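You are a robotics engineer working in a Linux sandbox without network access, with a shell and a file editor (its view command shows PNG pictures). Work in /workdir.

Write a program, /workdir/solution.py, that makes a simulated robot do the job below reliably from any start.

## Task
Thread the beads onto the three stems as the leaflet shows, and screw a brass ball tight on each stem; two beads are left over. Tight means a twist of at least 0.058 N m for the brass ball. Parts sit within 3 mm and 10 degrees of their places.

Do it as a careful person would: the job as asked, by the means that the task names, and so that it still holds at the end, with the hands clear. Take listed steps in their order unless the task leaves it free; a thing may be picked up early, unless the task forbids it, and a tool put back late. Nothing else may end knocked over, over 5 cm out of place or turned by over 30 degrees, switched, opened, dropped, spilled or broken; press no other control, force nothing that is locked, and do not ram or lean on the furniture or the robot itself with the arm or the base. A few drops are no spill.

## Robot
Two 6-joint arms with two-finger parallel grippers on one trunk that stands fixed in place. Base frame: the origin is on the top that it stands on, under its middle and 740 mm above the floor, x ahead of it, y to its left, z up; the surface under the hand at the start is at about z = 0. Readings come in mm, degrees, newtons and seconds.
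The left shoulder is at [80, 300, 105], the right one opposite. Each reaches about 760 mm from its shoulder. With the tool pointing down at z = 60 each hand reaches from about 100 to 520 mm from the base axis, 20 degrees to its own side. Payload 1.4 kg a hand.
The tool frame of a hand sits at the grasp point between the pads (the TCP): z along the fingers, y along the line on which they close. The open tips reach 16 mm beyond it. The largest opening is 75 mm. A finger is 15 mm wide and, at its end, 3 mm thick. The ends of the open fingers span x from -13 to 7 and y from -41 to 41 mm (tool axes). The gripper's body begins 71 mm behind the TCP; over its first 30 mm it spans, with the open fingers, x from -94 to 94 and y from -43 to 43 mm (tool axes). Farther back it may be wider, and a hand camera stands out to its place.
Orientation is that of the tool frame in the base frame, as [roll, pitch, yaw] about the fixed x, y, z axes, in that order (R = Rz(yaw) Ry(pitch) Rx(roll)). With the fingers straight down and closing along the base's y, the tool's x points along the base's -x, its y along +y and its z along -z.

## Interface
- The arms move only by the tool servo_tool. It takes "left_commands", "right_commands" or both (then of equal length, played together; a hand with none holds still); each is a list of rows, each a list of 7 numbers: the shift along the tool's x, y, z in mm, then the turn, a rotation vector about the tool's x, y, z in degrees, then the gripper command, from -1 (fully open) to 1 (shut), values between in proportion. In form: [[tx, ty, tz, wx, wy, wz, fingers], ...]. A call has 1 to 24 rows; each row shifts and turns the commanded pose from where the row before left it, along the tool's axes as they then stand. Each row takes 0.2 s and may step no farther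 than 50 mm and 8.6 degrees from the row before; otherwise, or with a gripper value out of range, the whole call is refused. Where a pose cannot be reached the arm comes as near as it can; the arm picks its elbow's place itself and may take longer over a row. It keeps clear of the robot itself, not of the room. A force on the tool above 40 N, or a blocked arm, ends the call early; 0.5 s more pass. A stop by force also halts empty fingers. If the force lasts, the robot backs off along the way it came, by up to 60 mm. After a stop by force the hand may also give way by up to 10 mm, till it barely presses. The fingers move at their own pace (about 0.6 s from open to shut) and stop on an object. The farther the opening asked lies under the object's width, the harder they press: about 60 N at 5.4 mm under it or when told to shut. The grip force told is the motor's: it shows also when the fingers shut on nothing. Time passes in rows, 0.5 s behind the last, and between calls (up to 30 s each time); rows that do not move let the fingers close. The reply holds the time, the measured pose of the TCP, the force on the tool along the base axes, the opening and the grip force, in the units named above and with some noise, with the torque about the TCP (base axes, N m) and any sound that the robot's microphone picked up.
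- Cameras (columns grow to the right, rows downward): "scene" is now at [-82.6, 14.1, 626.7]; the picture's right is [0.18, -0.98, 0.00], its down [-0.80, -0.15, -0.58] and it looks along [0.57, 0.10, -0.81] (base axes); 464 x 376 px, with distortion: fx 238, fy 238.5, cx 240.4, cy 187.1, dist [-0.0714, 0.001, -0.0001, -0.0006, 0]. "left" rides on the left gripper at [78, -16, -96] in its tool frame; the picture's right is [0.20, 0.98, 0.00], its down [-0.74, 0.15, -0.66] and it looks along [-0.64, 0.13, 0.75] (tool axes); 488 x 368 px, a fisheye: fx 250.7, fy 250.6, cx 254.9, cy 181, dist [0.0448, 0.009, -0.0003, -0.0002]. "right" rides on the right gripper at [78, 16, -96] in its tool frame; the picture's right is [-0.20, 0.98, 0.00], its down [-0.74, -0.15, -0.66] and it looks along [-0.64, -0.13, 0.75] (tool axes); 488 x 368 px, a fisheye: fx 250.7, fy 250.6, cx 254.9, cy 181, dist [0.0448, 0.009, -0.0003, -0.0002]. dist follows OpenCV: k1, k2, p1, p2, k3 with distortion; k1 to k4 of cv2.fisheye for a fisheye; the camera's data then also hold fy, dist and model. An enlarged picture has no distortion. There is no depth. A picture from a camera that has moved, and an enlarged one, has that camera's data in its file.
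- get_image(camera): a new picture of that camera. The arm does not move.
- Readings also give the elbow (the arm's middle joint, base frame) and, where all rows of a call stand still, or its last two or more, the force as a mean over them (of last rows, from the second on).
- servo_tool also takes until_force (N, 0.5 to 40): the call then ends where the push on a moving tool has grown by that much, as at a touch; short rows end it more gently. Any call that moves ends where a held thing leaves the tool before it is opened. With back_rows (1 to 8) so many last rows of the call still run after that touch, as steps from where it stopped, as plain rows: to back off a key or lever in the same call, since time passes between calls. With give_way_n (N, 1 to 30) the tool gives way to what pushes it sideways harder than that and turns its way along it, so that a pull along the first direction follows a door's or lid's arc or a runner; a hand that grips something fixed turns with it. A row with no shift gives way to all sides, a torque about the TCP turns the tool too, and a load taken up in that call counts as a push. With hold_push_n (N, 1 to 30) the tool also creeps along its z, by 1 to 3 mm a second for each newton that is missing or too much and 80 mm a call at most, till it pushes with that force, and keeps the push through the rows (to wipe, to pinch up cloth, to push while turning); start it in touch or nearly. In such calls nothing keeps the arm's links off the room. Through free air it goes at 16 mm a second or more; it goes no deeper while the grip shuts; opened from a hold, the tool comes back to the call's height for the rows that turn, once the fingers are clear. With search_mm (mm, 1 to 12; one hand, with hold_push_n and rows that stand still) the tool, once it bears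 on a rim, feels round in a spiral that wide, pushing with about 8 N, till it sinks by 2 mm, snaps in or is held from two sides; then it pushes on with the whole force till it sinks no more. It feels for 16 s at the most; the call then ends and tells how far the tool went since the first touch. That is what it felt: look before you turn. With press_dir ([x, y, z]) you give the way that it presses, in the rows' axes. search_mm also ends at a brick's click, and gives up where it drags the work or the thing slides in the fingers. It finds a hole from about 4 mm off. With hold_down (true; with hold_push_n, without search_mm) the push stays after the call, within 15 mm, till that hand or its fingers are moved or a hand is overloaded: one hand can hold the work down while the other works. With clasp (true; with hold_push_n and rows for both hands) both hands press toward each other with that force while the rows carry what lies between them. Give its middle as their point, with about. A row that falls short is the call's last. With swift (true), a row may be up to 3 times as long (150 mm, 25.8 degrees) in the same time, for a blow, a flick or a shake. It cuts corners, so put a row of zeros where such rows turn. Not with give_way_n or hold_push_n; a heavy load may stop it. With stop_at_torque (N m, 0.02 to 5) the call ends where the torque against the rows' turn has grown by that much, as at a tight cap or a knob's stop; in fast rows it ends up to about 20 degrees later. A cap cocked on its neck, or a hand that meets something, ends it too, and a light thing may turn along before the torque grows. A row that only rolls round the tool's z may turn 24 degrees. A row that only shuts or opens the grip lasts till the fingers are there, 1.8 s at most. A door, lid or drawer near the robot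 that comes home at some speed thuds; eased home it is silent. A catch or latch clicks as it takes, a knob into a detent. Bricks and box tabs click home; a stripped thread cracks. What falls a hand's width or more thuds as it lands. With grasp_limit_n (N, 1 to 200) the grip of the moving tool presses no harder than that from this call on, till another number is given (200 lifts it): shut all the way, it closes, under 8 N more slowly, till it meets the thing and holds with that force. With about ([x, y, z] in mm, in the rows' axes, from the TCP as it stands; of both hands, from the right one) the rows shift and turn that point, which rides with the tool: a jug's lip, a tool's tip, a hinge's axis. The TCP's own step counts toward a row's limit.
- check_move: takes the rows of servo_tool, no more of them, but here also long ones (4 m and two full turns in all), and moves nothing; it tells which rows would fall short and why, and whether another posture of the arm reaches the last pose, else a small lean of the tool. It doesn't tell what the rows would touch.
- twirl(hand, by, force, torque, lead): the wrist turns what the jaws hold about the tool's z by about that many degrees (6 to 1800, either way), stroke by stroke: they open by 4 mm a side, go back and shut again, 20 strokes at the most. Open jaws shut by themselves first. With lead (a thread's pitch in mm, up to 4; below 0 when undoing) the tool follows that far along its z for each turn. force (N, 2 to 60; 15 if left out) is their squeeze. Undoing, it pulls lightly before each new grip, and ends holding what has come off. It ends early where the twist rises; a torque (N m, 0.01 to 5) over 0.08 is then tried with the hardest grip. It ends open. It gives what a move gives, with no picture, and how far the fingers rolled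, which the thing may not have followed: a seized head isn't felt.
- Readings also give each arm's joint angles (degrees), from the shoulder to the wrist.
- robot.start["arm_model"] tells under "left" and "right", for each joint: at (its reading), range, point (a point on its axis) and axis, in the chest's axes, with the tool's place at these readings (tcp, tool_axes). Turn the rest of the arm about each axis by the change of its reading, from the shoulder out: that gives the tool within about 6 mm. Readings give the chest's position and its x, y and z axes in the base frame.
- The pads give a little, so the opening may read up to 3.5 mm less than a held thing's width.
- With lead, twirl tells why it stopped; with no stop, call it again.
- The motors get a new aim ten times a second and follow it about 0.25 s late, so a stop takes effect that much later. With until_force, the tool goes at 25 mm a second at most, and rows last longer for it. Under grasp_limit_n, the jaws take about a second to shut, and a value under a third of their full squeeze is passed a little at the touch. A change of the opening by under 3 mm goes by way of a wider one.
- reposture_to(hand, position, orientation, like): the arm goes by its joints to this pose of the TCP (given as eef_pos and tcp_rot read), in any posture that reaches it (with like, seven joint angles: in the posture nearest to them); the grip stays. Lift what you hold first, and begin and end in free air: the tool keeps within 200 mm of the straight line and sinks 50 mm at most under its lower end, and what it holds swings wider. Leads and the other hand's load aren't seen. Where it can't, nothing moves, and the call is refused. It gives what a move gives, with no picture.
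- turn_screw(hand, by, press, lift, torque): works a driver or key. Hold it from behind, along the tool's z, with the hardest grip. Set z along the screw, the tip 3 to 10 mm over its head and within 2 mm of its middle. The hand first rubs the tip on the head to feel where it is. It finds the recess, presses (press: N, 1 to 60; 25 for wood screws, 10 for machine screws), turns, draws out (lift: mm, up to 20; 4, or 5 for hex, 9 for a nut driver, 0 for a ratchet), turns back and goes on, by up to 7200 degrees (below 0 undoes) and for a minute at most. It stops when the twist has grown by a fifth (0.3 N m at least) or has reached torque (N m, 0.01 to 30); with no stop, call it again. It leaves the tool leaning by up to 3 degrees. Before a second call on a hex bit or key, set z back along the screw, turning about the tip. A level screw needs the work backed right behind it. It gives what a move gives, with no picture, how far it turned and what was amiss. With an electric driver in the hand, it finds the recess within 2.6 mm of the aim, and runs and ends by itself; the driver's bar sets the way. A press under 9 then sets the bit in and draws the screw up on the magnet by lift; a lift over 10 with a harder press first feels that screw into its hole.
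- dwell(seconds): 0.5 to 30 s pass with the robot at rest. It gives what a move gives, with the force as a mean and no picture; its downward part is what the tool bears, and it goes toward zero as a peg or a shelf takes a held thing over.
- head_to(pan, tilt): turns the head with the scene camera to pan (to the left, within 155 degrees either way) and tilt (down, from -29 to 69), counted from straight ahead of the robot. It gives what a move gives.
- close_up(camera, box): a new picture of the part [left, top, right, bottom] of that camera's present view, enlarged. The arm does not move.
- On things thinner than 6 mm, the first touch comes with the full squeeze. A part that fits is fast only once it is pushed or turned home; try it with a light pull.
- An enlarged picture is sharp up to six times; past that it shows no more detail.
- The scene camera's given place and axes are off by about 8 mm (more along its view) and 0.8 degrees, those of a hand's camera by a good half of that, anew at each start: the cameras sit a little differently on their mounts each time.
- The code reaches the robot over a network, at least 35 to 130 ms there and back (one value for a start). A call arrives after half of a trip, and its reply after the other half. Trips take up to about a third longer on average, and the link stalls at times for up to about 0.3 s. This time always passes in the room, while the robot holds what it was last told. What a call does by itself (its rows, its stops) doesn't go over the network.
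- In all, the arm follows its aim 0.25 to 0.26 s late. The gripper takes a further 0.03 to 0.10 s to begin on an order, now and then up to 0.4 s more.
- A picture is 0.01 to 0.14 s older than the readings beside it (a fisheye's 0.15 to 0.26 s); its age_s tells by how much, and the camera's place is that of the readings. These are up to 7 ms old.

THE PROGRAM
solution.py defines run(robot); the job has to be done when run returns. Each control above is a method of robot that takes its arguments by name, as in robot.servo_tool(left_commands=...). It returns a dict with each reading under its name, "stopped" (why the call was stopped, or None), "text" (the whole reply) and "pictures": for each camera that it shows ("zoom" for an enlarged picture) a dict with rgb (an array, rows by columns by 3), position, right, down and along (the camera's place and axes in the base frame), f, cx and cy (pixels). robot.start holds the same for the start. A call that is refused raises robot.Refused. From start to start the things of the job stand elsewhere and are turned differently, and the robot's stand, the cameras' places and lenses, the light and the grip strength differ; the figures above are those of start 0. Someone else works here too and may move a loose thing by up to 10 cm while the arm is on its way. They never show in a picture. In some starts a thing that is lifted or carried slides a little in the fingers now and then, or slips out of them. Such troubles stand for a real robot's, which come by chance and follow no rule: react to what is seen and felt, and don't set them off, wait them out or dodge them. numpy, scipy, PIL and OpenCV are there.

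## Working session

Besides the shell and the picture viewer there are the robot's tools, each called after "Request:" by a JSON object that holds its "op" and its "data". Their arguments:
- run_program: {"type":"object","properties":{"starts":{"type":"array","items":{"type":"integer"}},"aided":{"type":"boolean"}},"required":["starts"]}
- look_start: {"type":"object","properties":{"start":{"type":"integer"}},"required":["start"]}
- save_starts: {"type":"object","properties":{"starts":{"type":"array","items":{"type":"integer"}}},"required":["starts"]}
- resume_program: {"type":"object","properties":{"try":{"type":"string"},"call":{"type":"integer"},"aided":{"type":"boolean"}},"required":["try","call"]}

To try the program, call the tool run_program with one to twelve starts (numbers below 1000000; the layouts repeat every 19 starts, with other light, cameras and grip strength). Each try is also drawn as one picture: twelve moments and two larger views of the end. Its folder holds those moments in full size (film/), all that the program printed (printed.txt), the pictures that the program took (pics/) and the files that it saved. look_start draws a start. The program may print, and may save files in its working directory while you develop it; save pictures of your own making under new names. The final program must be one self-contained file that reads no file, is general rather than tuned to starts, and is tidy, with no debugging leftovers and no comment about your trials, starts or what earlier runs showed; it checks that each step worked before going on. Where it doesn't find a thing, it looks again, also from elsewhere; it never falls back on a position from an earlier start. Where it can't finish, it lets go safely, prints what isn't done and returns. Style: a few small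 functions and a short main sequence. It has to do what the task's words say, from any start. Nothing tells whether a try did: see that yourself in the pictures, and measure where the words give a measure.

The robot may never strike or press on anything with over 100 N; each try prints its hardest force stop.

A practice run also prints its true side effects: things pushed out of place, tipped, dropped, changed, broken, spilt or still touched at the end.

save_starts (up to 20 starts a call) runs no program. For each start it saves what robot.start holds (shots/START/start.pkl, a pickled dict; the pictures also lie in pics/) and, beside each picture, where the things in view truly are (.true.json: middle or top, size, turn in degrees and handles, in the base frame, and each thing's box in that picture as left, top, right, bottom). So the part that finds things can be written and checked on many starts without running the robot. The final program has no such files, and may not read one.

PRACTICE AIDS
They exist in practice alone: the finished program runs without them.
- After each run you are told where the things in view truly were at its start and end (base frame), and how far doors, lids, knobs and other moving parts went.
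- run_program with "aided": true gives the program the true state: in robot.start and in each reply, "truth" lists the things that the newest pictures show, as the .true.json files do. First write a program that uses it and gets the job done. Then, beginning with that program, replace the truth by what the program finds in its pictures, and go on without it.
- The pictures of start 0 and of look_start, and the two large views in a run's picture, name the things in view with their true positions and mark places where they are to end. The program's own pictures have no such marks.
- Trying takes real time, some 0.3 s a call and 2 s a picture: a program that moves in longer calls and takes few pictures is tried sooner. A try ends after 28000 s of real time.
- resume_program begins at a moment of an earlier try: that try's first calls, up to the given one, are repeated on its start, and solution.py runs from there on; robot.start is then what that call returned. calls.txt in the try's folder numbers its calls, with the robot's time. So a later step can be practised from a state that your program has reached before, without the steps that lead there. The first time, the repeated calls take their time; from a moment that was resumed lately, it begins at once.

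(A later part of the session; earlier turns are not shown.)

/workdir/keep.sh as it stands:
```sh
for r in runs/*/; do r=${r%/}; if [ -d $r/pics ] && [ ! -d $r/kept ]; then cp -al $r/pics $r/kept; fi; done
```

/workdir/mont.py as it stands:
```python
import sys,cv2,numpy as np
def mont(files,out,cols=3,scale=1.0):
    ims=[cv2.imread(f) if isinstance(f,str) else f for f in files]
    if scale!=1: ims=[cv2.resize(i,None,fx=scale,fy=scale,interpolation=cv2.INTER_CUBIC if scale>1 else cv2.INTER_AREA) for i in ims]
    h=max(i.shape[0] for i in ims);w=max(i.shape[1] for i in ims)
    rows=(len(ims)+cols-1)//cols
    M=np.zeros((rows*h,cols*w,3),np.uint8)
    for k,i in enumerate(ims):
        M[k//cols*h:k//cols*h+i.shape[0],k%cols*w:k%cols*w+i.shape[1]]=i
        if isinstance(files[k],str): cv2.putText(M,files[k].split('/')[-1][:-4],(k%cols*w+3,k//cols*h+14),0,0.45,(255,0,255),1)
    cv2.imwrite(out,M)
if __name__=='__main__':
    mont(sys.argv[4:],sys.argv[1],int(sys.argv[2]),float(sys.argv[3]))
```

Request:
{"op": "run_program", "data": {"starts": [58,59,60,61,62,64,66,69,71,72,73,75], "aided": true}}

```text
start 58: the program ran to its end; ended at 1250 s after 722 calls; force stops 0; side effects: none; picture: runs/025_start58/film.png
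truly, at the start (base frame, mm): orange disc bead middle [255.0, 245.0, 18.0], turned -90.0 degrees; teal round bead middle [206.0, 8.0, 9.0], turned 123.0 degrees; yellow barrel bead middle [368.0, -184.0, 25.0], turned -73.0 degrees; white round bead middle [361.0, -135.0, 21.0], turned -90.0 degrees; red double-cone bead middle [308.0, 190.0, 22.0], turned -90.0 degrees; blue barrel bead middle [308.0, -80.0, 25.0], turned -90.0 degrees; white cube bead middle [314.0, 367.0, 8.0], turned -169.0 degrees; red round bead middle [243.0, 384.0, 9.0], turned 101.0 degrees; teal barrel bead middle [233.0, -130.0, 25.0], turned -11.0 degrees; yellow double-cone bead middle [389.0, 217.0, 22.0], turned 89.0 degrees; teal disc bead middle [308.0, -190.0, 18.0], turned -90.0 degrees; blue cube bead middle [286.0, 283.0, 20.0], turned -142.0 degrees; yellow round bead middle [308.0, -135.0, 21.0], turned -90.0 degrees; white disc bead middle [361.0, -80.0, 18.0], turned -90.0 degrees; orange round bead middle [388.0, 378.0, 9.0], turned 18.0 degrees; brass ball middle [254.0, 8.0, 25.0], turned -6.0 degrees
truly, at the end (base frame, mm): orange disc bead middle [315.0, 110.0, 42.0], turned -144.0 degrees; red double-cone bead middle [314.0, 111.0, 117.0], turned -101.0 degrees; white cube bead middle [314.0, 55.0, 69.0], turned 90.0 degrees; red round bead middle [315.0, 55.0, 86.0], turned 22.0 degrees; yellow double-cone bead middle [314.0, 55.0, 129.0], turned 58.0 degrees; blue cube bead middle [314.0, -1.0, 55.0], turned 179.0 degrees; white disc bead middle [315.0, -2.0, 86.0], turned -102.0 degrees; orange round bead middle [315.0, -2.0, 100.0], turned -13.0 degrees; brass ball middle [254.0, 8.0, 25.0], turned -6.0 degrees; brass ball middle [314.0, -1.0, 122.0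], turned -152.0 degrees; brass ball middle [387.0, 50.0, 25.0], turned 73.0 degrees; red barrel bead middle [255.0, -190.0, 25.0], turned -90.0 degrees; teal double-cone bead middle [255.0, 190.0, 22.0], turned -90.0 degrees
6 the white cube is no longer where it was
7 the arm fell short of its aim
real s 1757 14:54:49

start 59: the program ran to its end; ended at 1560 s after 898 calls; force stops 0; side effects: none; picture: runs/025_start59/film.png
truly, at the start (base frame, mm): orange disc bead middle [108.0, 131.0, 6.0], turned -117.0 degrees; teal round bead middle [260.0, -151.0, 21.0], turned 11.0 degrees; yellow barrel bead middle [468.0, -220.0, 25.0], turned 4.0 degrees; white round bead middle [430.0, -171.0, 21.0], turned 89.0 degrees; red double-cone bead middle [308.0, 140.0, 22.0], turned -90.0 degrees; blue barrel bead middle [308.0, -130.0, 25.0], turned -90.0 degrees; white cube bead middle [295.0, 318.0, 8.0], turned 126.0 degrees; red round bead middle [234.0, 335.0, 9.0], turned 114.0 degrees; teal barrel bead middle [255.0, -185.0, 25.0], turned -90.0 degrees; yellow double-cone bead middle [361.0, 195.0, 22.0], turned -90.0 degrees; teal disc bead middle [321.0, -244.0, 18.0], turned 101.0 degrees; blue cube bead middle [281.0, 222.0, 20.0], turned 146.0 degrees; yellow round bead middle [308.0, -185.0, 21.0], turned -90.0 degrees; white disc bead middle [403.0, -80.0, 18.0], turned -171.0 degrees; orange round bead middle [340.0, 253.0, 21.0], turned 36.0 degrees; brass ball middle [381.0, 80.0, 25.0], turned -104.0 degrees
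truly, at the end (base frame, mm): teal round bead middle [315.0, 61.0, 56.0], turned -40.0 degrees; white round bead middle [315.0, 60.0, 98.0], turned 88.0 degrees; red double-cone bead middle [315.0, 61.0, 117.0], turned -100.0 degrees; white cube bead middle [315.0, 4.0, 69.0], turned -176.0 degrees; red round bead middle [315.0, 5.0, 86.0], turned 122.0 degrees; teal barrel bead middle [315.0, 5.0, 107.0], turned -53.0 degrees; yellow double-cone bead middle [315.0, 4.0, 129.0], turned -123.0 degrees; blue cube bead middle [315.0, -52.0, 55.0], turned 177.0 degrees; white disc bead middle [316.0, -52.0, 86.0], turned 150.0 degrees; orange round bead middle [315.0, -51.0, 100.0], turned -60.0 degrees; brass ball middle [315.0, -51.0, 122.0], turned -35.0 degrees; brass ball middle [243.0, 219.0, 25.0], turned -125.0 degrees; brass ball middle [488.0, -47.0, 13.0], turned -42.0 degrees; red barrel bead middle [255.0, -240.0, 25.0], turned -90.0 degrees
2 there is no way to take the yellow barrel
6 the white cube doesn't go onto its stem
6 the white cube doesn't go onto its stem
6 the white cube doesn't go onto its stem
real s 2177 15:01:49

start 60: the program ran to its end; ended at 1453 s after 873 calls; force stops 0; side effects: none; picture: runs/025_start60/film.png
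truly, at the start (base frame, mm): orange disc bead middle [212.0, 166.0, 11.0], turned 13.0 degrees; teal round bead middle [234.0, 18.0, 21.0], turned -49.0 degrees; yellow barrel bead middle [412.0, -173.0, 25.0], turned 54.0 degrees; white round bead middle [356.0, -119.0, 21.0], turned 6.0 degrees; red double-cone bead middle [315.0, 199.0, 22.0], turned -139.0 degrees; blue barrel bead middle [308.0, -80.0, 25.0], turned -90.0 degrees; white cube bead middle [272.0, 331.0, 20.0], turned 116.0 degrees; red round bead middle [176.0, 309.0, 9.0], turned 123.0 degrees; teal barrel bead middle [209.0, -127.0, 13.0], turned 110.0 degrees; yellow double-cone bead middle [402.0, 278.0, 22.0], turned 0.0 degrees; teal disc bead middle [308.0, -190.0, 18.0], turned -90.0 degrees; blue cube bead middle [308.0, 245.0, 20.0], turned -90.0 degrees; yellow round bead middle [273.0, -119.0, 21.0], turned 115.0 degrees; white disc bead middle [392.0, -14.0, 18.0], turned -41.0 degrees; orange round bead middle [396.0, 357.0, 9.0], turned 53.0 degrees; brass ball middle [446.0, 156.0, 25.0], turned -120.0 degrees
truly, at the end (base frame, mm): teal round bead middle [315.0, 111.0, 56.0], turned -38.0 degrees; white round bead middle [315.0, 111.0, 98.0], turned -64.0 degrees; red double-cone bead middle [315.0, 111.0, 117.0], turned -65.0 degrees; white cube bead middle [315.0, 55.0, 69.0], turned 90.0 degrees; red round bead middle [316.0, 54.0, 86.0], turned 13.0 degrees; teal barrel bead middle [315.0, 55.0, 107.0], turned 140.0 degrees; yellow double-cone bead middle [315.0, 55.0, 129.0], turned -41.0 degrees; blue cube bead middle [315.0, -1.0, 55.0], turned -91.0 degrees; white disc bead middle [315.0, -2.0, 86.0], turned -103.0 degrees; orange round bead middle [315.0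, -1.0, 100.0], turned -38.0 degrees; brass ball middle [446.0, 156.0, 25.0], turned -120.0 degrees; brass ball middle [379.0, -65.0, 25.0], turned 32.0 degrees; brass ball middle [315.0, -1.0, 122.0], turned -9.0 degrees; red barrel bead middle [255.0, -190.0, 25.0], turned -90.0 degrees; teal double-cone bead middle [255.0, 190.0, 22.0], turned -90.0 degrees
0 the arm fell short of its aim
7 the arm fell short of its aim
real s 2102 15:01:13

start 61: the program ran to its end; ended at 1083 s after 1064 calls; force stops 0; side effects: none; picture: runs/025_start61/film.png
truly, at the start (base frame, mm): orange disc bead middle [213.0, 222.0, 12.0], turned 107.0 degrees; teal round bead middle [251.0, -12.0, 21.0], turned 95.0 degrees; yellow barrel bead middle [401.0, -234.0, 25.0], turned -18.0 degrees; white round bead middle [361.0, -185.0, 21.0], turned -90.0 degrees; red double-cone bead middle [322.0, 161.0, 22.0], turned -12.0 degrees; blue barrel bead middle [324.0, -114.0, 25.0], turned 92.0 degrees; white cube bead middle [343.0, 317.0, 8.0], turned 108.0 degrees; red round bead middle [245.0, 289.0, 21.0], turned 37.0 degrees; teal barrel bead middle [255.0, -185.0, 25.0], turned -90.0 degrees; yellow double-cone bead middle [430.0, 212.0, 22.0], turned 150.0 degrees; teal disc bead middle [303.0, -224.0, 18.0], turned 12.0 degrees; blue cube bead middle [308.0, 195.0, 20.0], turned -90.0 degrees; yellow round bead middle [292.0, -163.0, 21.0], turned -127.0 degrees; white disc bead middle [457.0, -73.0, 18.0], turned -81.0 degrees; orange round bead middle [418.0, 271.0, 21.0], turned 147.0 degrees; brass ball middle [438.0, 164.0, 25.0], turned 153.0 degrees
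truly, at the end (base frame, mm): orange disc bead middle [213.0, 222.0, 12.0], turned 107.0 degrees; teal round bead middle [251.0, -12.0, 21.0], turned 95.0 degrees; yellow barrel bead middle [401.0, -234.0, 25.0], turned -18.0 degrees; white round bead middle [361.0, -185.0, 21.0], turned -90.0 degrees; red double-cone bead middle [322.0, 161.0, 22.0], turned -12.0 degrees; blue barrel bead middle [324.0, -114.0, 25.0], turned 92.0 degrees; white cube bead middle [343.0, 317.0, 8.0], turned 108.0 degrees; red round bead middle [245.0, 289.0, 21.0], turned 37.0 degrees; teal barrel bead middle [255.0, -185.0, 25.0], turned -90.0 degrees; yellow double-cone bead middle [430.0, 212.0, 22.0], turned 150.0 degrees; teal disc bead middle [303.0, -224.0, 18.0], turned 12.0 degrees; blue cube bead middle [308.0, 195.0, 20.0], turned -90.0 degrees; yellow round bead middle [292.0, -163.0, 21.0], turned -127.0 degrees; white disc bead middle [457.0, -73.0, 18.0], turned -81.0 degrees; orange round bead middle [418.0, 271.0, 21.0], turned 147.0 degrees; brass ball middle [438.0, 164.0, 25.0], turned 153.0 degrees
0 the orange disc doesn't come into clear view
0 the orange disc doesn't come into clear view
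0 the orange disc doesn't come into clear view
0 the orange disc doesn't come into clear view
0 the orange disc doesn't come into clear view
0 the orange disc doesn't come into clear view
1 orange disc is not on the left stem
1 teal round is not on the left stem
1 yellow barrel is not on the left stem
1 white round is not on the left stem
1 red double-cone is not on the left stem
1 blue barrel is not on the middle stem
1 white cube is not on the middle stem
1 red round is not on the middle stem
1 teal barrel is not on the middle stem
1 yellow double-cone is not on the middle stem
1 teal disc is not on the right stem
1 blue cube is not on the right stem
1 yellow round is not on the right stem
1 white disc is not on the right stem
1 orange round is not on the right stem
1 brass ball is not on the right stem
1 brass ball is not tight on the right stem
real s 1652 14:53:45

start 62: the program ran to its end; ended at 1711 s after 1050 calls; force stops 0; side effects: none; picture: runs/025_start62/film.png
truly, at the start (base frame, mm): orange disc bead middle [180.0, 201.0, 18.0], turned 87.0 degrees; teal round bead middle [183.0, -147.0, 21.0], turned -6.0 degrees; yellow barrel bead middle [329.0, -287.0, 25.0], turned 38.0 degrees; white round bead middle [311.0, -235.0, 21.0], turned -90.0 degrees; red double-cone bead middle [235.0, 134.0, 22.0], turned 92.0 degrees; blue barrel bead middle [258.0, -180.0, 25.0], turned -90.0 degrees; white cube bead middle [236.0, 266.0, 8.0], turned 153.0 degrees; red round bead middle [119.0, 230.0, 9.0], turned 118.0 degrees; teal barrel bead middle [111.0, -234.0, 13.0], turned -61.0 degrees; yellow double-cone bead middle [313.0, 224.0, 22.0], turned 118.0 degrees; teal disc bead middle [261.0, -308.0, 18.0], turned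 -78.0 degrees; blue cube bead middle [266.0, 173.0, 20.0], turned 27.0 degrees; yellow round bead middle [271.0, -216.0, 21.0], turned 92.0 degrees; white disc bead middle [311.0, -180.0, 18.0], turned -90.0 degrees; orange round bead middle [293.0, 296.0, 9.0], turned 162.0 degrees; brass ball middle [418.0, 6.0, 25.0], turned 18.0 degrees
truly, at the end (base frame, mm): orange disc bead middle [265.0, 11.0, 42.0], turned 57.0 degrees; teal round bead middle [266.0, 11.0, 56.0], turned 23.0 degrees; yellow barrel bead middle [266.0, 11.0, 77.0], turned 36.0 degrees; white round bead middle [265.0, 10.0, 98.0], turned -88.0 degrees; red double-cone bead middle [265.0, 11.0, 117.0], turned 61.0 degrees; blue barrel bead middle [265.0, -45.0, 49.0], turned -72.0 degrees; white cube bead middle [265.0, -45.0, 69.0], turned -89.0 degrees; red round bead middle [119.0, 230.0, 9.0], turned 118.0 degrees; teal barrel bead middle [111.0, -234.0, 13.0], turned -61.0 degrees; yellow double-cone bead middle [313.0, 224.0, 22.0], turned 118.0 degrees; teal disc bead middle [261.0, -308.0, 18.0], turned -78.0 degrees; blue cube bead middle [266.0, 173.0, 20.0], turned 27.0 degrees; yellow round bead middle [271.0, -216.0, 21.0], turned 92.0 degrees; white disc bead middle [311.0, -180.0, 18.0], turned -90.0 degrees; orange round bead middle [293.0, 296.0, 9.0], turned 162.0 degrees; brass ball middle [418.0, 6.0, 25.0], turned 18.0 degrees
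7 the red round doesn't come into clear view
7 the red round doesn't come into clear view
7 the arm fell short of its aim
7 the arm fell short of its aim
7 the arm fell short of its aim
7 the red round doesn't come into clear view
8 red round is not on the middle stem
8 teal barrel is not on the middle stem
8 yellow double-cone is not on the middle stem
8 teal disc is not on the right stem
8 blue cube is not on the right stem
8 yellow round is not on the right stem
8 white disc is not on the right stem
8 orange round is not on the right stem
8 brass ball is not on the right stem
8 brass ball is not tight on the right stem
real s 2569 15:08:42

start 64: the program ran to its end; ended at 1448 s after 873 calls; force stops 0; side effects: none; picture: runs/025_start64/film.png
truly, at the start (base frame, mm): orange disc bead middle [236.0, 208.0, 18.0], turned -31.0 degrees; teal round bead middle [234.0, -99.0, 21.0], turned 91.0 degrees; yellow barrel bead middle [430.0, -260.0, 25.0], turned -22.0 degrees; white round bead middle [386.0, -216.0, 21.0], turned 75.0 degrees; red double-cone bead middle [308.0, 140.0, 22.0], turned -90.0 degrees; blue barrel bead middle [308.0, -130.0, 25.0], turned -90.0 degrees; white cube bead middle [335.0, 311.0, 8.0], turned -1.0 degrees; red round bead middle [255.0, 250.0, 21.0], turned -90.0 degrees; teal barrel bead middle [232.0, -165.0, 25.0], turned -50.0 degrees; yellow double-cone bead middle [443.0, 193.0, 22.0], turned -96.0 degrees; teal disc bead middle [268.0, -293.0, 11.0], turned -20.0 degrees; blue cube bead middle [308.0, 195.0, 20.0], turned -90.0 degrees; yellow round bead middle [310.0, -173.0, 21.0], turned 8.0 degrees; white disc bead middle [361.0, -130.0, 18.0], turned -90.0 degrees; orange round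 bead middle [389.0, 228.0, 21.0], turned 158.0 degrees; brass ball middle [198.0, 89.0, 13.0], turned -178.0 degrees
truly, at the end (base frame, mm): orange disc bead middle [315.0, 61.0, 42.0], turned -59.0 degrees; yellow barrel bead middle [315.0, 60.0, 77.0], turned 1.0 degrees; white round bead middle [315.0, 60.0, 98.0], turned 77.0 degrees; red double-cone bead middle [315.0, 61.0, 117.0], turned -110.0 degrees; white cube bead middle [315.0, 5.0, 69.0], turned -91.0 degrees; red round bead middle [315.0, 5.0, 86.0], turned -111.0 degrees; teal barrel bead middle [316.0, 5.0, 107.0], turned -20.0 degrees; yellow double-cone bead middle [315.0, 5.0, 129.0], turned -116.0 degrees; blue cube bead middle [314.0, -51.0, 55.0], turned -91.0 degrees; white disc bead middle [314.0, -51.0, 86.0], turned -101.0 degrees; orange round bead middle [314.0, -51.0, 100.0], turned 136.0 degrees; brass ball middle [198.0, 89.0, 13.0], turned -178.0 degrees; brass ball middle [315.0, -51.0, 122.0], turned 135.0 degrees; brass ball middle [419.0, 38.0, 25.0], turned -136.0 degrees; red barrel bead middle [255.0, -240.0, 25.0], turned -90.0 degrees; teal double-cone bead middle [255.0, 140.0, 22.0], turned -90.0 degrees
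6 the white cube doesn't go onto its stem
6 the white cube doesn't go onto its stem
10 the fingers didn't close on the disc
real s 2047 14:59:40

start 66: the program ran to its end; ended at 933 s after 653 calls; force stops 0; side effects: stems disc teal is still touched; picture: runs/025_start66/film.png
truly, at the start (base frame, mm): orange disc bead middle [244.0, 183.0, 18.0], turned 10.0 degrees; teal round bead middle [225.0, -180.0, 21.0], turned -165.0 degrees; yellow barrel bead middle [408.0, -331.0, 25.0], turned -38.0 degrees; white round bead middle [351.0, -250.0, 21.0], turned 0.0 degrees; red double-cone bead middle [332.0, 92.0, 22.0], turned -144.0 degrees; blue barrel bead middle [299.0, -202.0, 25.0], turned 10.0 degrees; white cube bead middle [308.0, 200.0, 20.0], turned -90.0 degrees; red round bead middle [283.0, 236.0, 21.0], turned 166.0 degrees; teal barrel bead middle [255.0, -235.0, 25.0], turned -90.0 degrees; yellow double-cone bead middle [411.0, 139.0, 22.0], turned 57.0 degrees; teal disc bead middle [301.0, -343.0, 11.0], turned 31.0 degrees; blue cube bead middle [308.0, 145.0, 20.0], turned -90.0 degrees; yellow round bead middle [308.0, -235.0, 21.0], turned -90.0 degrees; white disc bead middle [449.0, -173.0, 18.0], turned 114.0 degrees; orange round bead middle [429.0, 221.0, 21.0], turned 52.0 degrees; brass ball middle [242.0, 252.0, 13.0], turned 13.0 degrees
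truly, at the end (base frame, mm): orange disc bead middle [315.0, 11.0, 42.0], turned -30.0 degrees; teal round bead middle [315.0, 10.0, 56.0], turned -155.0 degrees; yellow barrel bead middle [316.0, 11.0, 77.0], turned -26.0 degrees; white round bead middle [316.0, 11.0, 98.0], turned -8.0 degrees; red double-cone bead middle [315.0, 11.0, 117.0], turned -153.0 degrees; blue barrel bead middle [316.0, -45.0, 48.0], turned -45.0 degrees; white cube bead middle [315.0, -45.0, 69.0], turned 0.0 degrees; red round bead middle [316.0, -45.0, 86.0], turned 144.0 degrees; teal barrel bead middle [315.0, -45.0, 107.0], turned -29.0 degrees; yellow double-cone bead middle [315.0, -44.0, 129.0], turned 27.0 degrees; teal disc bead middle [180.0, -555.0, 211.0], turned 71.0 degrees; blue cube bead middle [308.0, 145.0, 20.0], turned -90.0 degrees; yellow round bead middle [308.0, -235.0, 21.0], turned -90.0 degrees; white disc bead middle [449.0, -173.0, 18.0], turned 114.0 degrees; orange round bead middle [429.0, 221.0, 21.0], turned 52.0 degrees; brass ball middle [242.0, 252.0, 13.0], turned 13.0 degrees
2 the yellow barrel doesn't go onto its stem
10 the teal disc lies askew in the fingers
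10 there is no way to set the teal disc down
10 there is no way to set the teal disc down
10 there is no way to set the teal disc down
10 there is no way to set the teal disc down
10 there is no way to set the teal disc down
11 there is no way to set the teal disc down
11 there is no way to set the teal disc down
11 there is no way to set the teal disc down
11 there is no way to set the teal disc down
11 there is no way to set the teal disc down
Traceback (most recent call last):
  File "solution.py", line 1566, in run
    try: _run(REC)
         ~~~~^^^^^
  File "solution.py", line 1508, in run
    persist(arms, table, stand_clear)
    ~~~~~~~^^^^^^^^^^^^^^^^^^^^^^^^^^
  File "solution.py", line 1482, in persist
    STEP(arms, table, step, what, again)  #DEV
    ~~~~^^^^^^^^^^^^^^^^^^^^^^^^^^^^^^^^
  File "solution.py", line 1526, in STEP
    if W['fails']>W.get('most',99): raise RuntimeError('too many setbacks')
                                    ^^^^^^^^^^^^^^^^^^^^^^^^^^^^^^^^^^^^^^^
RuntimeError: too many setbacks

real s 1462 14:50:15

start 69: the program ran to its end; ended at 739 s after 372 calls; force stops 11, the hardest at 47 N; side effects: stems round teal is still touched; picture: runs/025_start69/film.png
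truly, at the start (base frame, mm): orange disc bead middle [266.0, 162.0, 18.0], turned -121.0 degrees; teal round bead middle [200.0, -137.0, 10.0], turned 64.0 degrees; yellow barrel bead middle [430.0, -265.0, 25.0], turned -25.0 degrees; white round bead middle [412.0, -231.0, 21.0], turned 177.0 degrees; red double-cone bead middle [291.0, 75.0, 22.0], turned -173.0 degrees; blue barrel bead middle [345.0, -181.0, 25.0], turned 94.0 degrees; white cube bead middle [308.0, 200.0, 20.0], turned -90.0 degrees; red round bead middle [206.0, 233.0, 9.0], turned 48.0 degrees; teal barrel bead middle [255.0, -235.0, 25.0], turned -90.0 degrees; yellow double-cone bead middle [361.0, 145.0, 22.0], turned -90.0 degrees; teal disc bead middle [308.0, -290.0, 18.0], turned -90.0 degrees; blue cube bead middle [308.0, 145.0, 20.0], turned -90.0 degrees; yellow round bead middle [305.0, -218.0, 21.0], turned -91.0 degrees; white disc bead middle [414.0, -108.0, 18.0], turned 175.0 degrees; orange round bead middle [410.0, 287.0, 9.0], turned -34.0 degrees; brass ball middle [390.0, -21.0, 25.0], turned 25.0 degrees
truly, at the end (base frame, mm): orange disc bead middle [315.0, 11.0, 42.0], turned -150.0 degrees; teal round bead middle [135.0, -83.0, 12.0], turned -26.0 degrees; yellow barrel bead middle [430.0, -265.0, 25.0], turned -25.0 degrees; white round bead middle [412.0, -231.0, 21.0], turned 177.0 degrees; red double-cone bead middle [291.0, 75.0, 22.0], turned -173.0 degrees; blue barrel bead middle [345.0, -181.0, 25.0], turned 94.0 degrees; white cube bead middle [308.0, 200.0, 20.0], turned -90.0 degrees; red round bead middle [206.0, 233.0, 9.0], turned 48.0 degrees; teal barrel bead middle [255.0, -235.0, 25.0], turned -90.0 degrees; yellow double-cone bead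 middle [361.0, 145.0, 22.0], turned -90.0 degrees; teal disc bead middle [308.0, -290.0, 18.0], turned -90.0 degrees; blue cube bead middle [308.0, 145.0, 20.0], turned -90.0 degrees; yellow round bead middle [305.0, -218.0, 21.0], turned -91.0 degrees; white disc bead middle [414.0, -108.0, 18.0], turned 175.0 degrees; orange round bead middle [410.0, 287.0, 9.0], turned -34.0 degrees; brass ball middle [390.0, -21.0, 25.0], turned 25.0 degrees
1 the teal round doesn't go onto its stem
1 stopped in row 6 (right hand): the force on the tool passed its limit at 40
1 stopped in row 4 (right hand): the force on the tool passed its limit at 46
1 stopped in row 3 (right hand): the force on the tool passed its limit at 46
1 stopped in row 6 (right hand): the force on the tool passed its limit at 40
1 stopped in row 6 (right hand): the force on the tool passed its limit at 40
2 stopped in row 3 (right hand): the force on the tool passed its limit at 47
2 stopped in row 3 (right hand): the force on the tool passed its limit at 45
2 stopped in row 6 (right hand): the force on the tool passed its limit at 40
2 stopped in row 3 (right hand): the force on the tool passed its limit at 47
2 stopped in row 3 (right hand): the force on the tool passed its limit at 47
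2 stopped in row 6 (right hand): the force on the tool passed its limit at 40
2 teal round is not on the left stem
2 yellow barrel is not on the left stem
2 white round is not on the left stem
2 red double-cone is not on the left stem
2 blue barrel is not on the middle stem
2 white cube is not on the middle stem
2 red round is not on the middle stem
2 teal barrel is not on the middle stem
2 yellow double-cone is not on the middle stem
2 teal disc is not on the right stem
2 blue cube is not on the right stem
2 yellow round is not on the right stem
2 white disc is not on the right stem
2 orange round is not on the right stem
2 brass ball is not on the right stem
2 brass ball is not tight on the right stem
real s 1243 14:46:33

start 71: the program ran to its end; ended at 780 s after 460 calls; force stops 0; side effects: stems round teal is still touched; picture: runs/025_start71/film.png
truly, at the start (base frame, mm): orange disc bead middle [255.0, 45.0, 18.0], turned -90.0 degrees; teal round bead middle [189.0, -291.0, 10.0], turned 136.0 degrees; yellow barrel bead middle [410.0, -443.0, 13.0], turned -121.0 degrees; white round bead middle [416.0, -344.0, 21.0], turned -3.0 degrees; red double-cone bead middle [308.0, -10.0, 22.0], turned -90.0 degrees; blue barrel bead middle [308.0, -280.0, 25.0], turned -90.0 degrees; white cube bead middle [308.0, 100.0, 20.0], turned -90.0 degrees; red round bead middle [255.0, 100.0, 21.0], turned -90.0 degrees; teal barrel bead middle [194.0, -342.0, 8.0], turned 87.0 degrees; yellow double-cone bead middle [468.0, 48.0, 22.0], turned 130.0 degrees; teal disc bead middle [272.0, -430.0, 18.0], turned -106.0 degrees; blue cube bead middle [308.0, 45.0, 20.0], turned -90.0 degrees; yellow round bead middle [308.0, -335.0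, 21.0], turned -90.0 degrees; white disc bead middle [416.0, -256.0, 18.0], turned -166.0 degrees; orange round bead middle [346.0, 218.0, 9.0], turned 25.0 degrees; brass ball middle [393.0, 95.0, 25.0], turned 18.0 degrees
truly, at the end (base frame, mm): orange disc bead middle [316.0, -89.0, 42.0], turned -110.0 degrees; teal round bead middle [217.0, -553.0, 217.0], turned 134.0 degrees; yellow barrel bead middle [410.0, -443.0, 13.0], turned -121.0 degrees; white round bead middle [416.0, -344.0, 21.0], turned -3.0 degrees; red double-cone bead middle [308.0, -10.0, 22.0], turned -90.0 degrees; blue barrel bead middle [308.0, -280.0, 25.0], turned -90.0 degrees; white cube bead middle [308.0, 100.0, 20.0], turned -90.0 degrees; red round bead middle [255.0, 100.0, 21.0], turned -90.0 degrees; teal barrel bead middle [194.0, -342.0, 8.0], turned 87.0 degrees; yellow double-cone bead middle [468.0, 48.0, 22.0], turned 130.0 degrees; teal disc bead middle [272.0, -430.0, 18.0], turned -106.0 degrees; blue cube bead middle [308.0, 45.0, 20.0], turned -90.0 degrees; yellow round bead middle [308.0, -335.0, 21.0], turned -90.0 degrees; white disc bead middle [416.0, -256.0, 18.0], turned -166.0 degrees; orange round bead middle [346.0, 218.0, 9.0], turned 25.0 degrees; brass ball middle [393.0, 95.0, 25.0], turned 18.0 degrees
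1 the teal round doesn't come into clear view
1 the teal round lies askew in the fingers
1 the arm fell short of its aim
1 the teal round lies askew in the fingers
1 the teal round lies askew in the fingers
1 there is no way to set the teal round down
2 there is no way to set the teal round down
2 there is no way to set the teal round down
2 there is no way to set the teal round down
2 there is no way to set the teal round down
2 there is no way to set the teal round down
2 there is no way to set the teal round down
2 teal round is not on the left stem
2 yellow barrel is not on the left stem
2 white round is not on the left stem
2 red double-cone is not on the left stem
2 blue barrel is not on the middle stem
2 white cube is not on the middle stem
2 red round is not on the middle stem
2 teal barrel is not on the middle stem
2 yellow double-cone is not on the middle stem
2 teal disc is not on the right stem
2 blue cube is not on the right stem
2 yellow round is not on the right stem
2 white disc is not on the right stem
2 orange round is not on the right stem
2 brass ball is not on the right stem
2 brass ball is not tight on the right stem
real s 1499 14:50:32

start 72: the program ran to its end; ended at 489 s after 1356 calls; force stops 0; side effects: none; picture: runs/025_start72/film.png
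truly, at the start (base frame, mm): orange disc bead middle [133.0, 218.0, 6.0], turned 96.0 degrees; teal round bead middle [175.0, -112.0, 21.0], turned 20.0 degrees; yellow barrel bead middle [368.0, -250.0, 25.0], turned 55.0 degrees; white round bead middle [334.0, -186.0, 21.0], turned 165.0 degrees; red double-cone bead middle [247.0, 149.0, 22.0], turned 138.0 degrees; blue barrel bead middle [301.0, -136.0, 25.0], turned 141.0 degrees; white cube bead middle [277.0, 307.0, 8.0], turned -112.0 degrees; red round bead middle [177.0, 276.0, 21.0], turned -8.0 degrees; teal barrel bead middle [132.0, -167.0, 13.0], turned -20.0 degrees; yellow double-cone bead middle [392.0, 231.0, 22.0], turned -37.0 degrees; teal disc bead middle [258.0, -240.0, 18.0], turned -90.0 degrees; blue cube bead middle [258.0, 195.0, 20.0], turned -90.0 degrees; yellow round bead middle [258.0, -185.0, 21.0], turned -90.0 degrees; white disc bead middle [381.0, -71.0, 18.0], turned 86.0 degrees; orange round bead middle [353.0, 321.0, 9.0], turned 142.0 degrees; brass ball middle [144.0, -38.0, 13.0], turned 77.0 degrees
truly, at the end (base frame, mm): orange disc bead middle [133.0, 218.0, 6.0], turned 96.0 degrees; teal round bead middle [175.0, -112.0, 21.0], turned 20.0 degrees; yellow barrel bead middle [368.0, -250.0, 25.0], turned 55.0 degrees; white round bead middle [334.0, -186.0, 21.0], turned 165.0 degrees; red double-cone bead middle [247.0, 149.0, 22.0], turned 138.0 degrees; blue barrel bead middle [301.0, -136.0, 25.0], turned 141.0 degrees; white cube bead middle [277.0, 307.0, 8.0], turned -112.0 degrees; red round bead middle [177.0, 276.0, 21.0], turned -8.0 degrees; teal barrel bead middle [132.0, -167.0, 13.0], turned -20.0 degrees; yellow double-cone bead middle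 [392.0, 231.0, 22.0], turned -37.0 degrees; teal disc bead middle [258.0, -240.0, 18.0], turned -90.0 degrees; blue cube bead middle [258.0, 195.0, 20.0], turned -90.0 degrees; yellow round bead middle [258.0, -185.0, 21.0], turned -90.0 degrees; white disc bead middle [381.0, -71.0, 18.0], turned 86.0 degrees; orange round bead middle [353.0, 321.0, 9.0], turned 142.0 degrees; brass ball middle [144.0, -38.0, 13.0], turned 77.0 degrees
0 there is no way to take the orange disc
0 there is no way to take the orange disc
0 there is no way to take the orange disc
0 there is no way to take the orange disc
0 there is no way to take the orange disc
0 there is no way to take the orange disc
1 orange disc is not on the left stem
1 teal round is not on the left stem
1 yellow barrel is not on the left stem
1 white round is not on the left stem
1 red double-cone is not on the left stem
1 blue barrel is not on the middle stem
1 white cube is not on the middle stem
1 red round is not on the middle stem
1 teal barrel is not on the middle stem
1 yellow double-cone is not on the middle stem
1 teal disc is not on the right stem
1 blue cube is not on the right stem
1 yellow round is not on the right stem
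1 white disc is not on the right stem
1 orange round is not on the right stem
1 brass ball is not on the right stem
1 brass ball is not tight on the right stem
real s 1343 14:48:13

start 73: the program ran to its end; ended at 1172 s after 664 calls; force stops 0; side effects: none; picture: runs/025_start73/film.png
truly, at the start (base frame, mm): orange disc bead middle [180.0, 210.0, 18.0], turned -165.0 degrees; teal round bead middle [191.0, -151.0, 21.0], turned -31.0 degrees; yellow barrel bead middle [371.0, -290.0, 25.0], turned 89.0 degrees; white round bead middle [419.0, -226.0, 21.0], turned -149.0 degrees; red double-cone bead middle [248.0, 97.0, 22.0], turned -75.0 degrees; blue barrel bead middle [258.0, -180.0, 25.0], turned -90.0 degrees; white cube bead middle [227.0, 267.0, 8.0], turned 147.0 degrees; red round bead middle [176.0, 266.0, 9.0], turned 147.0 degrees; teal barrel bead middle [205.0, -235.0, 25.0], turned -90.0 degrees; yellow double-cone bead middle [400.0, 194.0, 22.0], turned 41.0 degrees; teal disc bead middle [268.0, -301.0, 18.0], turned -169.0 degrees; blue cube bead middle [258.0, 145.0, 20.0], turned -90.0 degrees; yellow round bead middle [258.0, -235.0, 21.0], turned -90.0 degrees; white disc bead middle [412.0, -160.0, 18.0], turned -81.0 degrees; orange round bead middle [339.0, 268.0, 9.0], turned 50.0 degrees; brass ball middle [354.0, -149.0, 25.0], turned 21.0 degrees
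truly, at the end (base frame, mm): orange disc bead middle [265.0, 11.0, 42.0], turned 166.0 degrees; teal round bead middle [264.0, 10.0, 56.0], turned -12.0 degrees; white round bead middle [265.0, 10.0, 98.0], turned -141.0 degrees; red double-cone bead middle [265.0, 11.0, 117.0], turned -85.0 degrees; white cube bead middle [264.0, -46.0, 69.0], turned 88.0 degrees; red round bead middle [264.0, -45.0, 86.0], turned 53.0 degrees; teal barrel bead middle [264.0, -46.0, 107.0], turned -52.0 degrees; yellow double-cone bead middle [264.0, -45.0, 129.0], turned 0.0 degrees; teal disc bead middle [264.0, -101.0, 41.0], turned -113.0 degrees; blue cube bead middle [263.0, -102.0, 55.0], turned -91.0 degrees; white disc bead middle [263.0, -102.0, 86.0], turned -82.0 degrees; orange round bead middle [263.0, -102.0, 100.0], turned -76.0 degrees; brass ball middle [264.0, -101.0, 122.0], turned -17.0 degrees; brass ball middle [381.0, 109.0, 25.0], turned -92.0 degrees; red barrel bead middle [205.0, -290.0, 25.0], turned -90.0 degrees
7 the arm fell short of its aim
real s 1627 14:53:16

start 75: the program ran to its end; ended at 1488 s after 959 calls; force stops 0; side effects: none; picture: runs/025_start75/film.png
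truly, at the start (base frame, mm): orange disc bead middle [179.0, 219.0, 18.0], turned -167.0 degrees; teal round bead middle [205.0, -130.0, 21.0], turned -90.0 degrees; yellow barrel bead middle [399.0, -268.0, 25.0], turned -117.0 degrees; white round bead middle [429.0, -199.0, 21.0], turned -111.0 degrees; red double-cone bead middle [258.0, 140.0, 22.0], turned -90.0 degrees; blue barrel bead middle [258.0, -130.0, 25.0], turned -90.0 degrees; white cube bead middle [285.0, 279.0, 20.0], turned 38.0 degrees; red round bead middle [140.0, 276.0, 9.0], turned 125.0 degrees; teal barrel bead middle [205.0, -185.0, 25.0], turned -90.0 degrees; yellow double-cone bead middle [311.0, 195.0, 22.0], turned -90.0 degrees; teal disc bead middle [258.0, -240.0, 18.0], turned -90.0 degrees; blue cube bead middle [234.0, 246.0, 20.0], turned 5.0 degrees; yellow round bead middle [258.0, -185.0, 21.0], turned -90.0 degrees; white disc bead middle [350.0, -109.0, 18.0], turned -93.0 degrees; orange round bead middle [345.0, 262.0, 21.0], turned -90.0 degrees; brass ball middle [422.0, -78.0, 25.0], turned -136.0 degrees
truly, at the end (base frame, mm): orange disc bead middle [265.0, 61.0, 42.0], turned 154.0 degrees; teal round bead middle [265.0, 61.0, 56.0], turned -67.0 degrees; yellow barrel bead middle [266.0, 62.0, 77.0], turned -118.0 degrees; white round bead middle [266.0, 61.0, 98.0], turned -110.0 degrees; red double-cone bead middle [265.0, 61.0, 117.0], turned -118.0 degrees; blue barrel bead middle [265.0, 5.0, 49.0], turned -98.0 degrees; white cube bead middle [266.0, 6.0, 69.0], turned -1.0 degrees; red round bead middle [140.0, 276.0, 9.0], turned 125.0 degrees; teal barrel bead middle [205.0, -185.0, 25.0], turned -90.0 degrees; yellow double-cone bead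 middle [311.0, 195.0, 22.0], turned -90.0 degrees; teal disc bead middle [258.0, -240.0, 18.0], turned -90.0 degrees; blue cube bead middle [234.0, 246.0, 20.0], turned 5.0 degrees; yellow round bead middle [258.0, -185.0, 21.0], turned -90.0 degrees; white disc bead middle [350.0, -109.0, 18.0], turned -93.0 degrees; orange round bead middle [345.0, 262.0, 21.0], turned -90.0 degrees; brass ball middle [422.0, -78.0, 25.0], turned -136.0 degrees
6 the white cube doesn't go onto its stem
6 the white cube doesn't go onto its stem
6 the white cube doesn't go onto its stem
7 there is no way to take the red round
7 there is no way to take the red round
7 there is no way to take the red round
7 there is no way to take the red round
7 there is no way to take the red round
7 there is no way to take the red round
8 red round is not on the middle stem
8 teal barrel is not on the middle stem
8 yellow double-cone is not on the middle stem
8 teal disc is not on the right stem
8 blue cube is not on the right stem
8 yellow round is not on the right stem
8 white disc is not on the right stem
8 orange round is not on the right stem
8 brass ball is not on the right stem
8 brass ball is not tight on the right stem
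real s 2155 15:02:08
```

```bash
cd /workdir && sh keep.sh; sed -n '/STEP 0_0/,/STEP 0_1/p' runs/025_start61/log.txt | cut -c1-170 | uniq -c | head -40; python3 mont.py v/a.png 4 0.6 $(ls runs/025_start61/fits/*look* | head -8)
```

```text
      1 STEP 0_0 put_on_stem (('orange', 'disc'), 0) t 87.0 call 54 14:28:28
      1    check_move left hand would fall short: row 12, 13, 14, 15, 16, 17, 18, 19, 20, 21, 22, 23, 24 (row 12: the arm would meet the robot's body; short by 15.0 mm and 14.0 d
      1    check_move left hand would fall short: row 12, 13, 14, 15, 16, 17, 18, 19, 20, 21, 22, 23, 24 (row 12: the arm would meet the robot's body; short by 25.0 mm and 19.0 d
      1    check_move left hand would fall short: row 12, 13, 14, 15, 16, 17, 18, 19, 20, 21, 22, 23, 24 (row 12: the arm would meet the robot's body; short by 29.0 mm and 21.0 d
      1    check_move right hand would fall short: row 12, 13, 14, 15, 16, 17, 18, 19, 20, 21, 22, 23, 24 (row 12: the arm would meet the other arm; short by 68.0 mm and 12.0 deg
      1    check_move right hand would fall short: row 12, 13, 14, 15, 16, 17, 18, 19, 20, 21, 22, 23, 24 (row 12: the arm would meet the other arm; short by 51.0 mm and 9.0 degr
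      1    check_move right hand would fall short: row 12, 13, 14, 15, 16, 17, 18, 19, 20, 21, 22, 23, 24 (row 12: the arm would meet the other arm; short by 54.0 mm and 9.0 degr
      1    check_move left hand would fall short: row 12, 13, 14, 15, 16, 17, 18, 19, 20, 21, 22, 23, 24 (row 12: the arm would meet the robot's body; short by 15.0 mm and 14.0 d
      1    check_move left hand would fall short: row 12, 13, 14, 15, 16, 17, 18, 19, 20, 21, 22, 23, 24 (row 12: the arm would meet the robot's body; short by 25.0 mm and 19.0 d
      1    check_move left hand would fall short: row 12, 13, 14, 15, 16, 17, 18, 19, 20, 21, 22, 23, 24 (row 12: the arm would meet the robot's body; short by 29.0 mm and 21.0 d
      1    check_move left hand would fall short: row 12, 13, 14, 15, 16, 17, 18, 19, 20, 21, 22, 23, 24 (row 12: the arm would meet the robot's body; short by 29.0 mm and 19.0 d
      1    check_move left hand would fall short: row 22, 23, 24 (row 22: the arm would meet the robot's body; short by 4.0 mm and 0.0 degrees; no clear posture reaches the last 
      1    check_move right hand would fall short: row 12, 13, 14, 15, 16, 17, 18, 19, 20, 21, 22, 23, 24 (row 12: the arm would meet the other arm; short by 68.0 mm and 12.0 deg
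      1    check_move right hand would fall short: row 12, 13, 14, 15, 16, 17, 18, 19, 20, 21, 22, 23, 24 (row 12: the arm would meet the other arm; short by 51.0 mm and 9.0 degr
      1    check_move left hand would fall short: row 24 (row 24: the arm would meet the robot's body; short by 7.0 mm and 0.0 degrees; no clear posture reaches the last pose fro
      1   plan [215.01 219.25  12.03] 74 left 13.1 [ 7. 25.] [-4.5 -0.  11.6] 38.6
      1    fit 15 look 1 [-1.57 -2.12 -1.46] 72 [('orange disc', 103), ('orange round', 31), ('brass ball', 24)]
      1    TRUE look ('orange', 'disc') depth -0.2 across [0.82 2.24 1.31] tilt 72 72
      1    check_move left hand would fall short: row 15, 16, 17, 18, 19, 20, 21, 22, 23, 24 (row 15: the arm would meet the robot's body; short by 11.0 mm and 0.0 degrees; no cl
      1    check_move left hand would fall short: row 15, 16, 17, 18, 19, 20, 21, 22, 23, 24 (row 15: the arm would meet the robot's body; short by 9.0 mm and 0.0 degrees; no cle
      1    check_move left hand would fall short: row 15, 16, 17, 18, 19, 20, 21, 22, 23, 24 (row 15: the arm would meet the robot's body; short by 5.0 mm and 0.0 degrees; no cle
      1    check_move right hand would fall short: row 12, 13, 14, 15, 16, 17, 18, 19, 20, 21, 22, 23, 24 (row 12: the arm would meet the other arm; short by 62.0 mm and 11.0 deg
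      1    check_move right hand would fall short: row 12, 13, 14, 15, 16, 17, 18, 19, 20, 21, 22, 23, 24 (row 12: the arm would meet the other arm; short by 31.0 mm and 5.0 degr
      1    check_move right hand would fall short: row 13, 14, 15, 16, 17, 18, 19, 20, 21, 22, 23, 24 (row 13: the arm would meet the other arm; short by 18.0 mm and 1.0 degrees;
      1    check_move left hand would fall short: row 12, 13, 14, 15, 16, 17, 18, 19, 20, 21, 22, 23, 24 (row 12: the arm would meet the robot's body; short by 16.0 mm and 14.0 d
      1    check_move left hand would fall short: row 12, 13, 14, 15, 16, 17, 18, 19, 20, 21, 22, 23, 24 (row 12: the arm would meet the robot's body; short by 19.0 mm and 15.0 d
      1    check_move left hand would fall short: row 23, 24 (row 23: the arm would meet the robot's body; short by 4.0 mm and 0.0 degrees; no clear posture reaches the last pose
      1    check_move left hand would fall short: row 12, 13, 14, 15, 16, 17, 18, 19, 20, 21, 22, 23, 24 (row 12: the arm would meet the robot's body; short by 22.0 mm and 17.0 d
      1    check_move left hand would fall short: row 12, 13, 14, 15, 16, 17, 18, 19, 20, 21, 22, 23, 24 (row 12: the arm would meet the robot's body; short by 22.0 mm and 16.0 d
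      1    check_move right hand would fall short: row 12, 13, 14, 15, 16, 17, 18, 19, 20, 21, 22, 23, 24 (row 12: the arm would meet the other arm; short by 62.0 mm and 11.0 deg
      1   plan [213.44 217.13  11.94] 72 left 11.1 [ 6. 25.] [-3.  -0.  10.3] 38.6
      1    fit 16 look 1 [-0.11 -0.02 -1.45] 72 [('orange disc', 101), ('orange round', 29), ('brass ball', 22)]
      1    TRUE look ('orange', 'disc') depth -0.1 across [0.89 2.25 1.43] tilt 72 72
      1    check_move left hand would fall short: row 15, 16, 17, 18, 19, 20, 21, 22, 23, 24 (row 15: the arm would meet the robot's body; short by 11.0 mm and 0.0 degrees; no cl
      1    check_move left hand would fall short: row 15, 16, 17, 18, 19, 20, 21, 22, 23, 24 (row 15: the arm would meet the robot's body; short by 8.0 mm and 0.0 degrees; no cle
      1    check_move left hand would fall short: row 15, 16, 17, 18, 19, 20, 21, 22, 23, 24 (row 15: the arm would meet the robot's body; short by 5.0 mm and 0.0 degrees; no cle
      1    check_move right hand would fall short: row 12, 13, 14, 15, 16, 17, 18, 19, 20, 21, 22, 23, 24 (row 12: the arm would meet the other arm; short by 62.0 mm and 11.0 deg
      1    check_move right hand would fall short: row 12, 13, 14, 15, 16, 17, 18, 19, 20, 21, 22, 23, 24 (row 12: the arm would meet the other arm; short by 33.0 mm and 6.0 degr
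      1    check_move right hand would fall short: row 12, 13, 14, 15, 16, 17, 18, 19, 20, 21, 22, 23, 24 (row 12: the arm would meet the other arm; short by 52.0 mm and 9.0 degr
      1    check_move left hand would fall short: row 12, 13, 14, 15, 16, 17, 18, 19, 20, 21, 22, 23, 24 (row 12: the arm would meet the robot's body; short by 15.0 mm and 14.0 d
```

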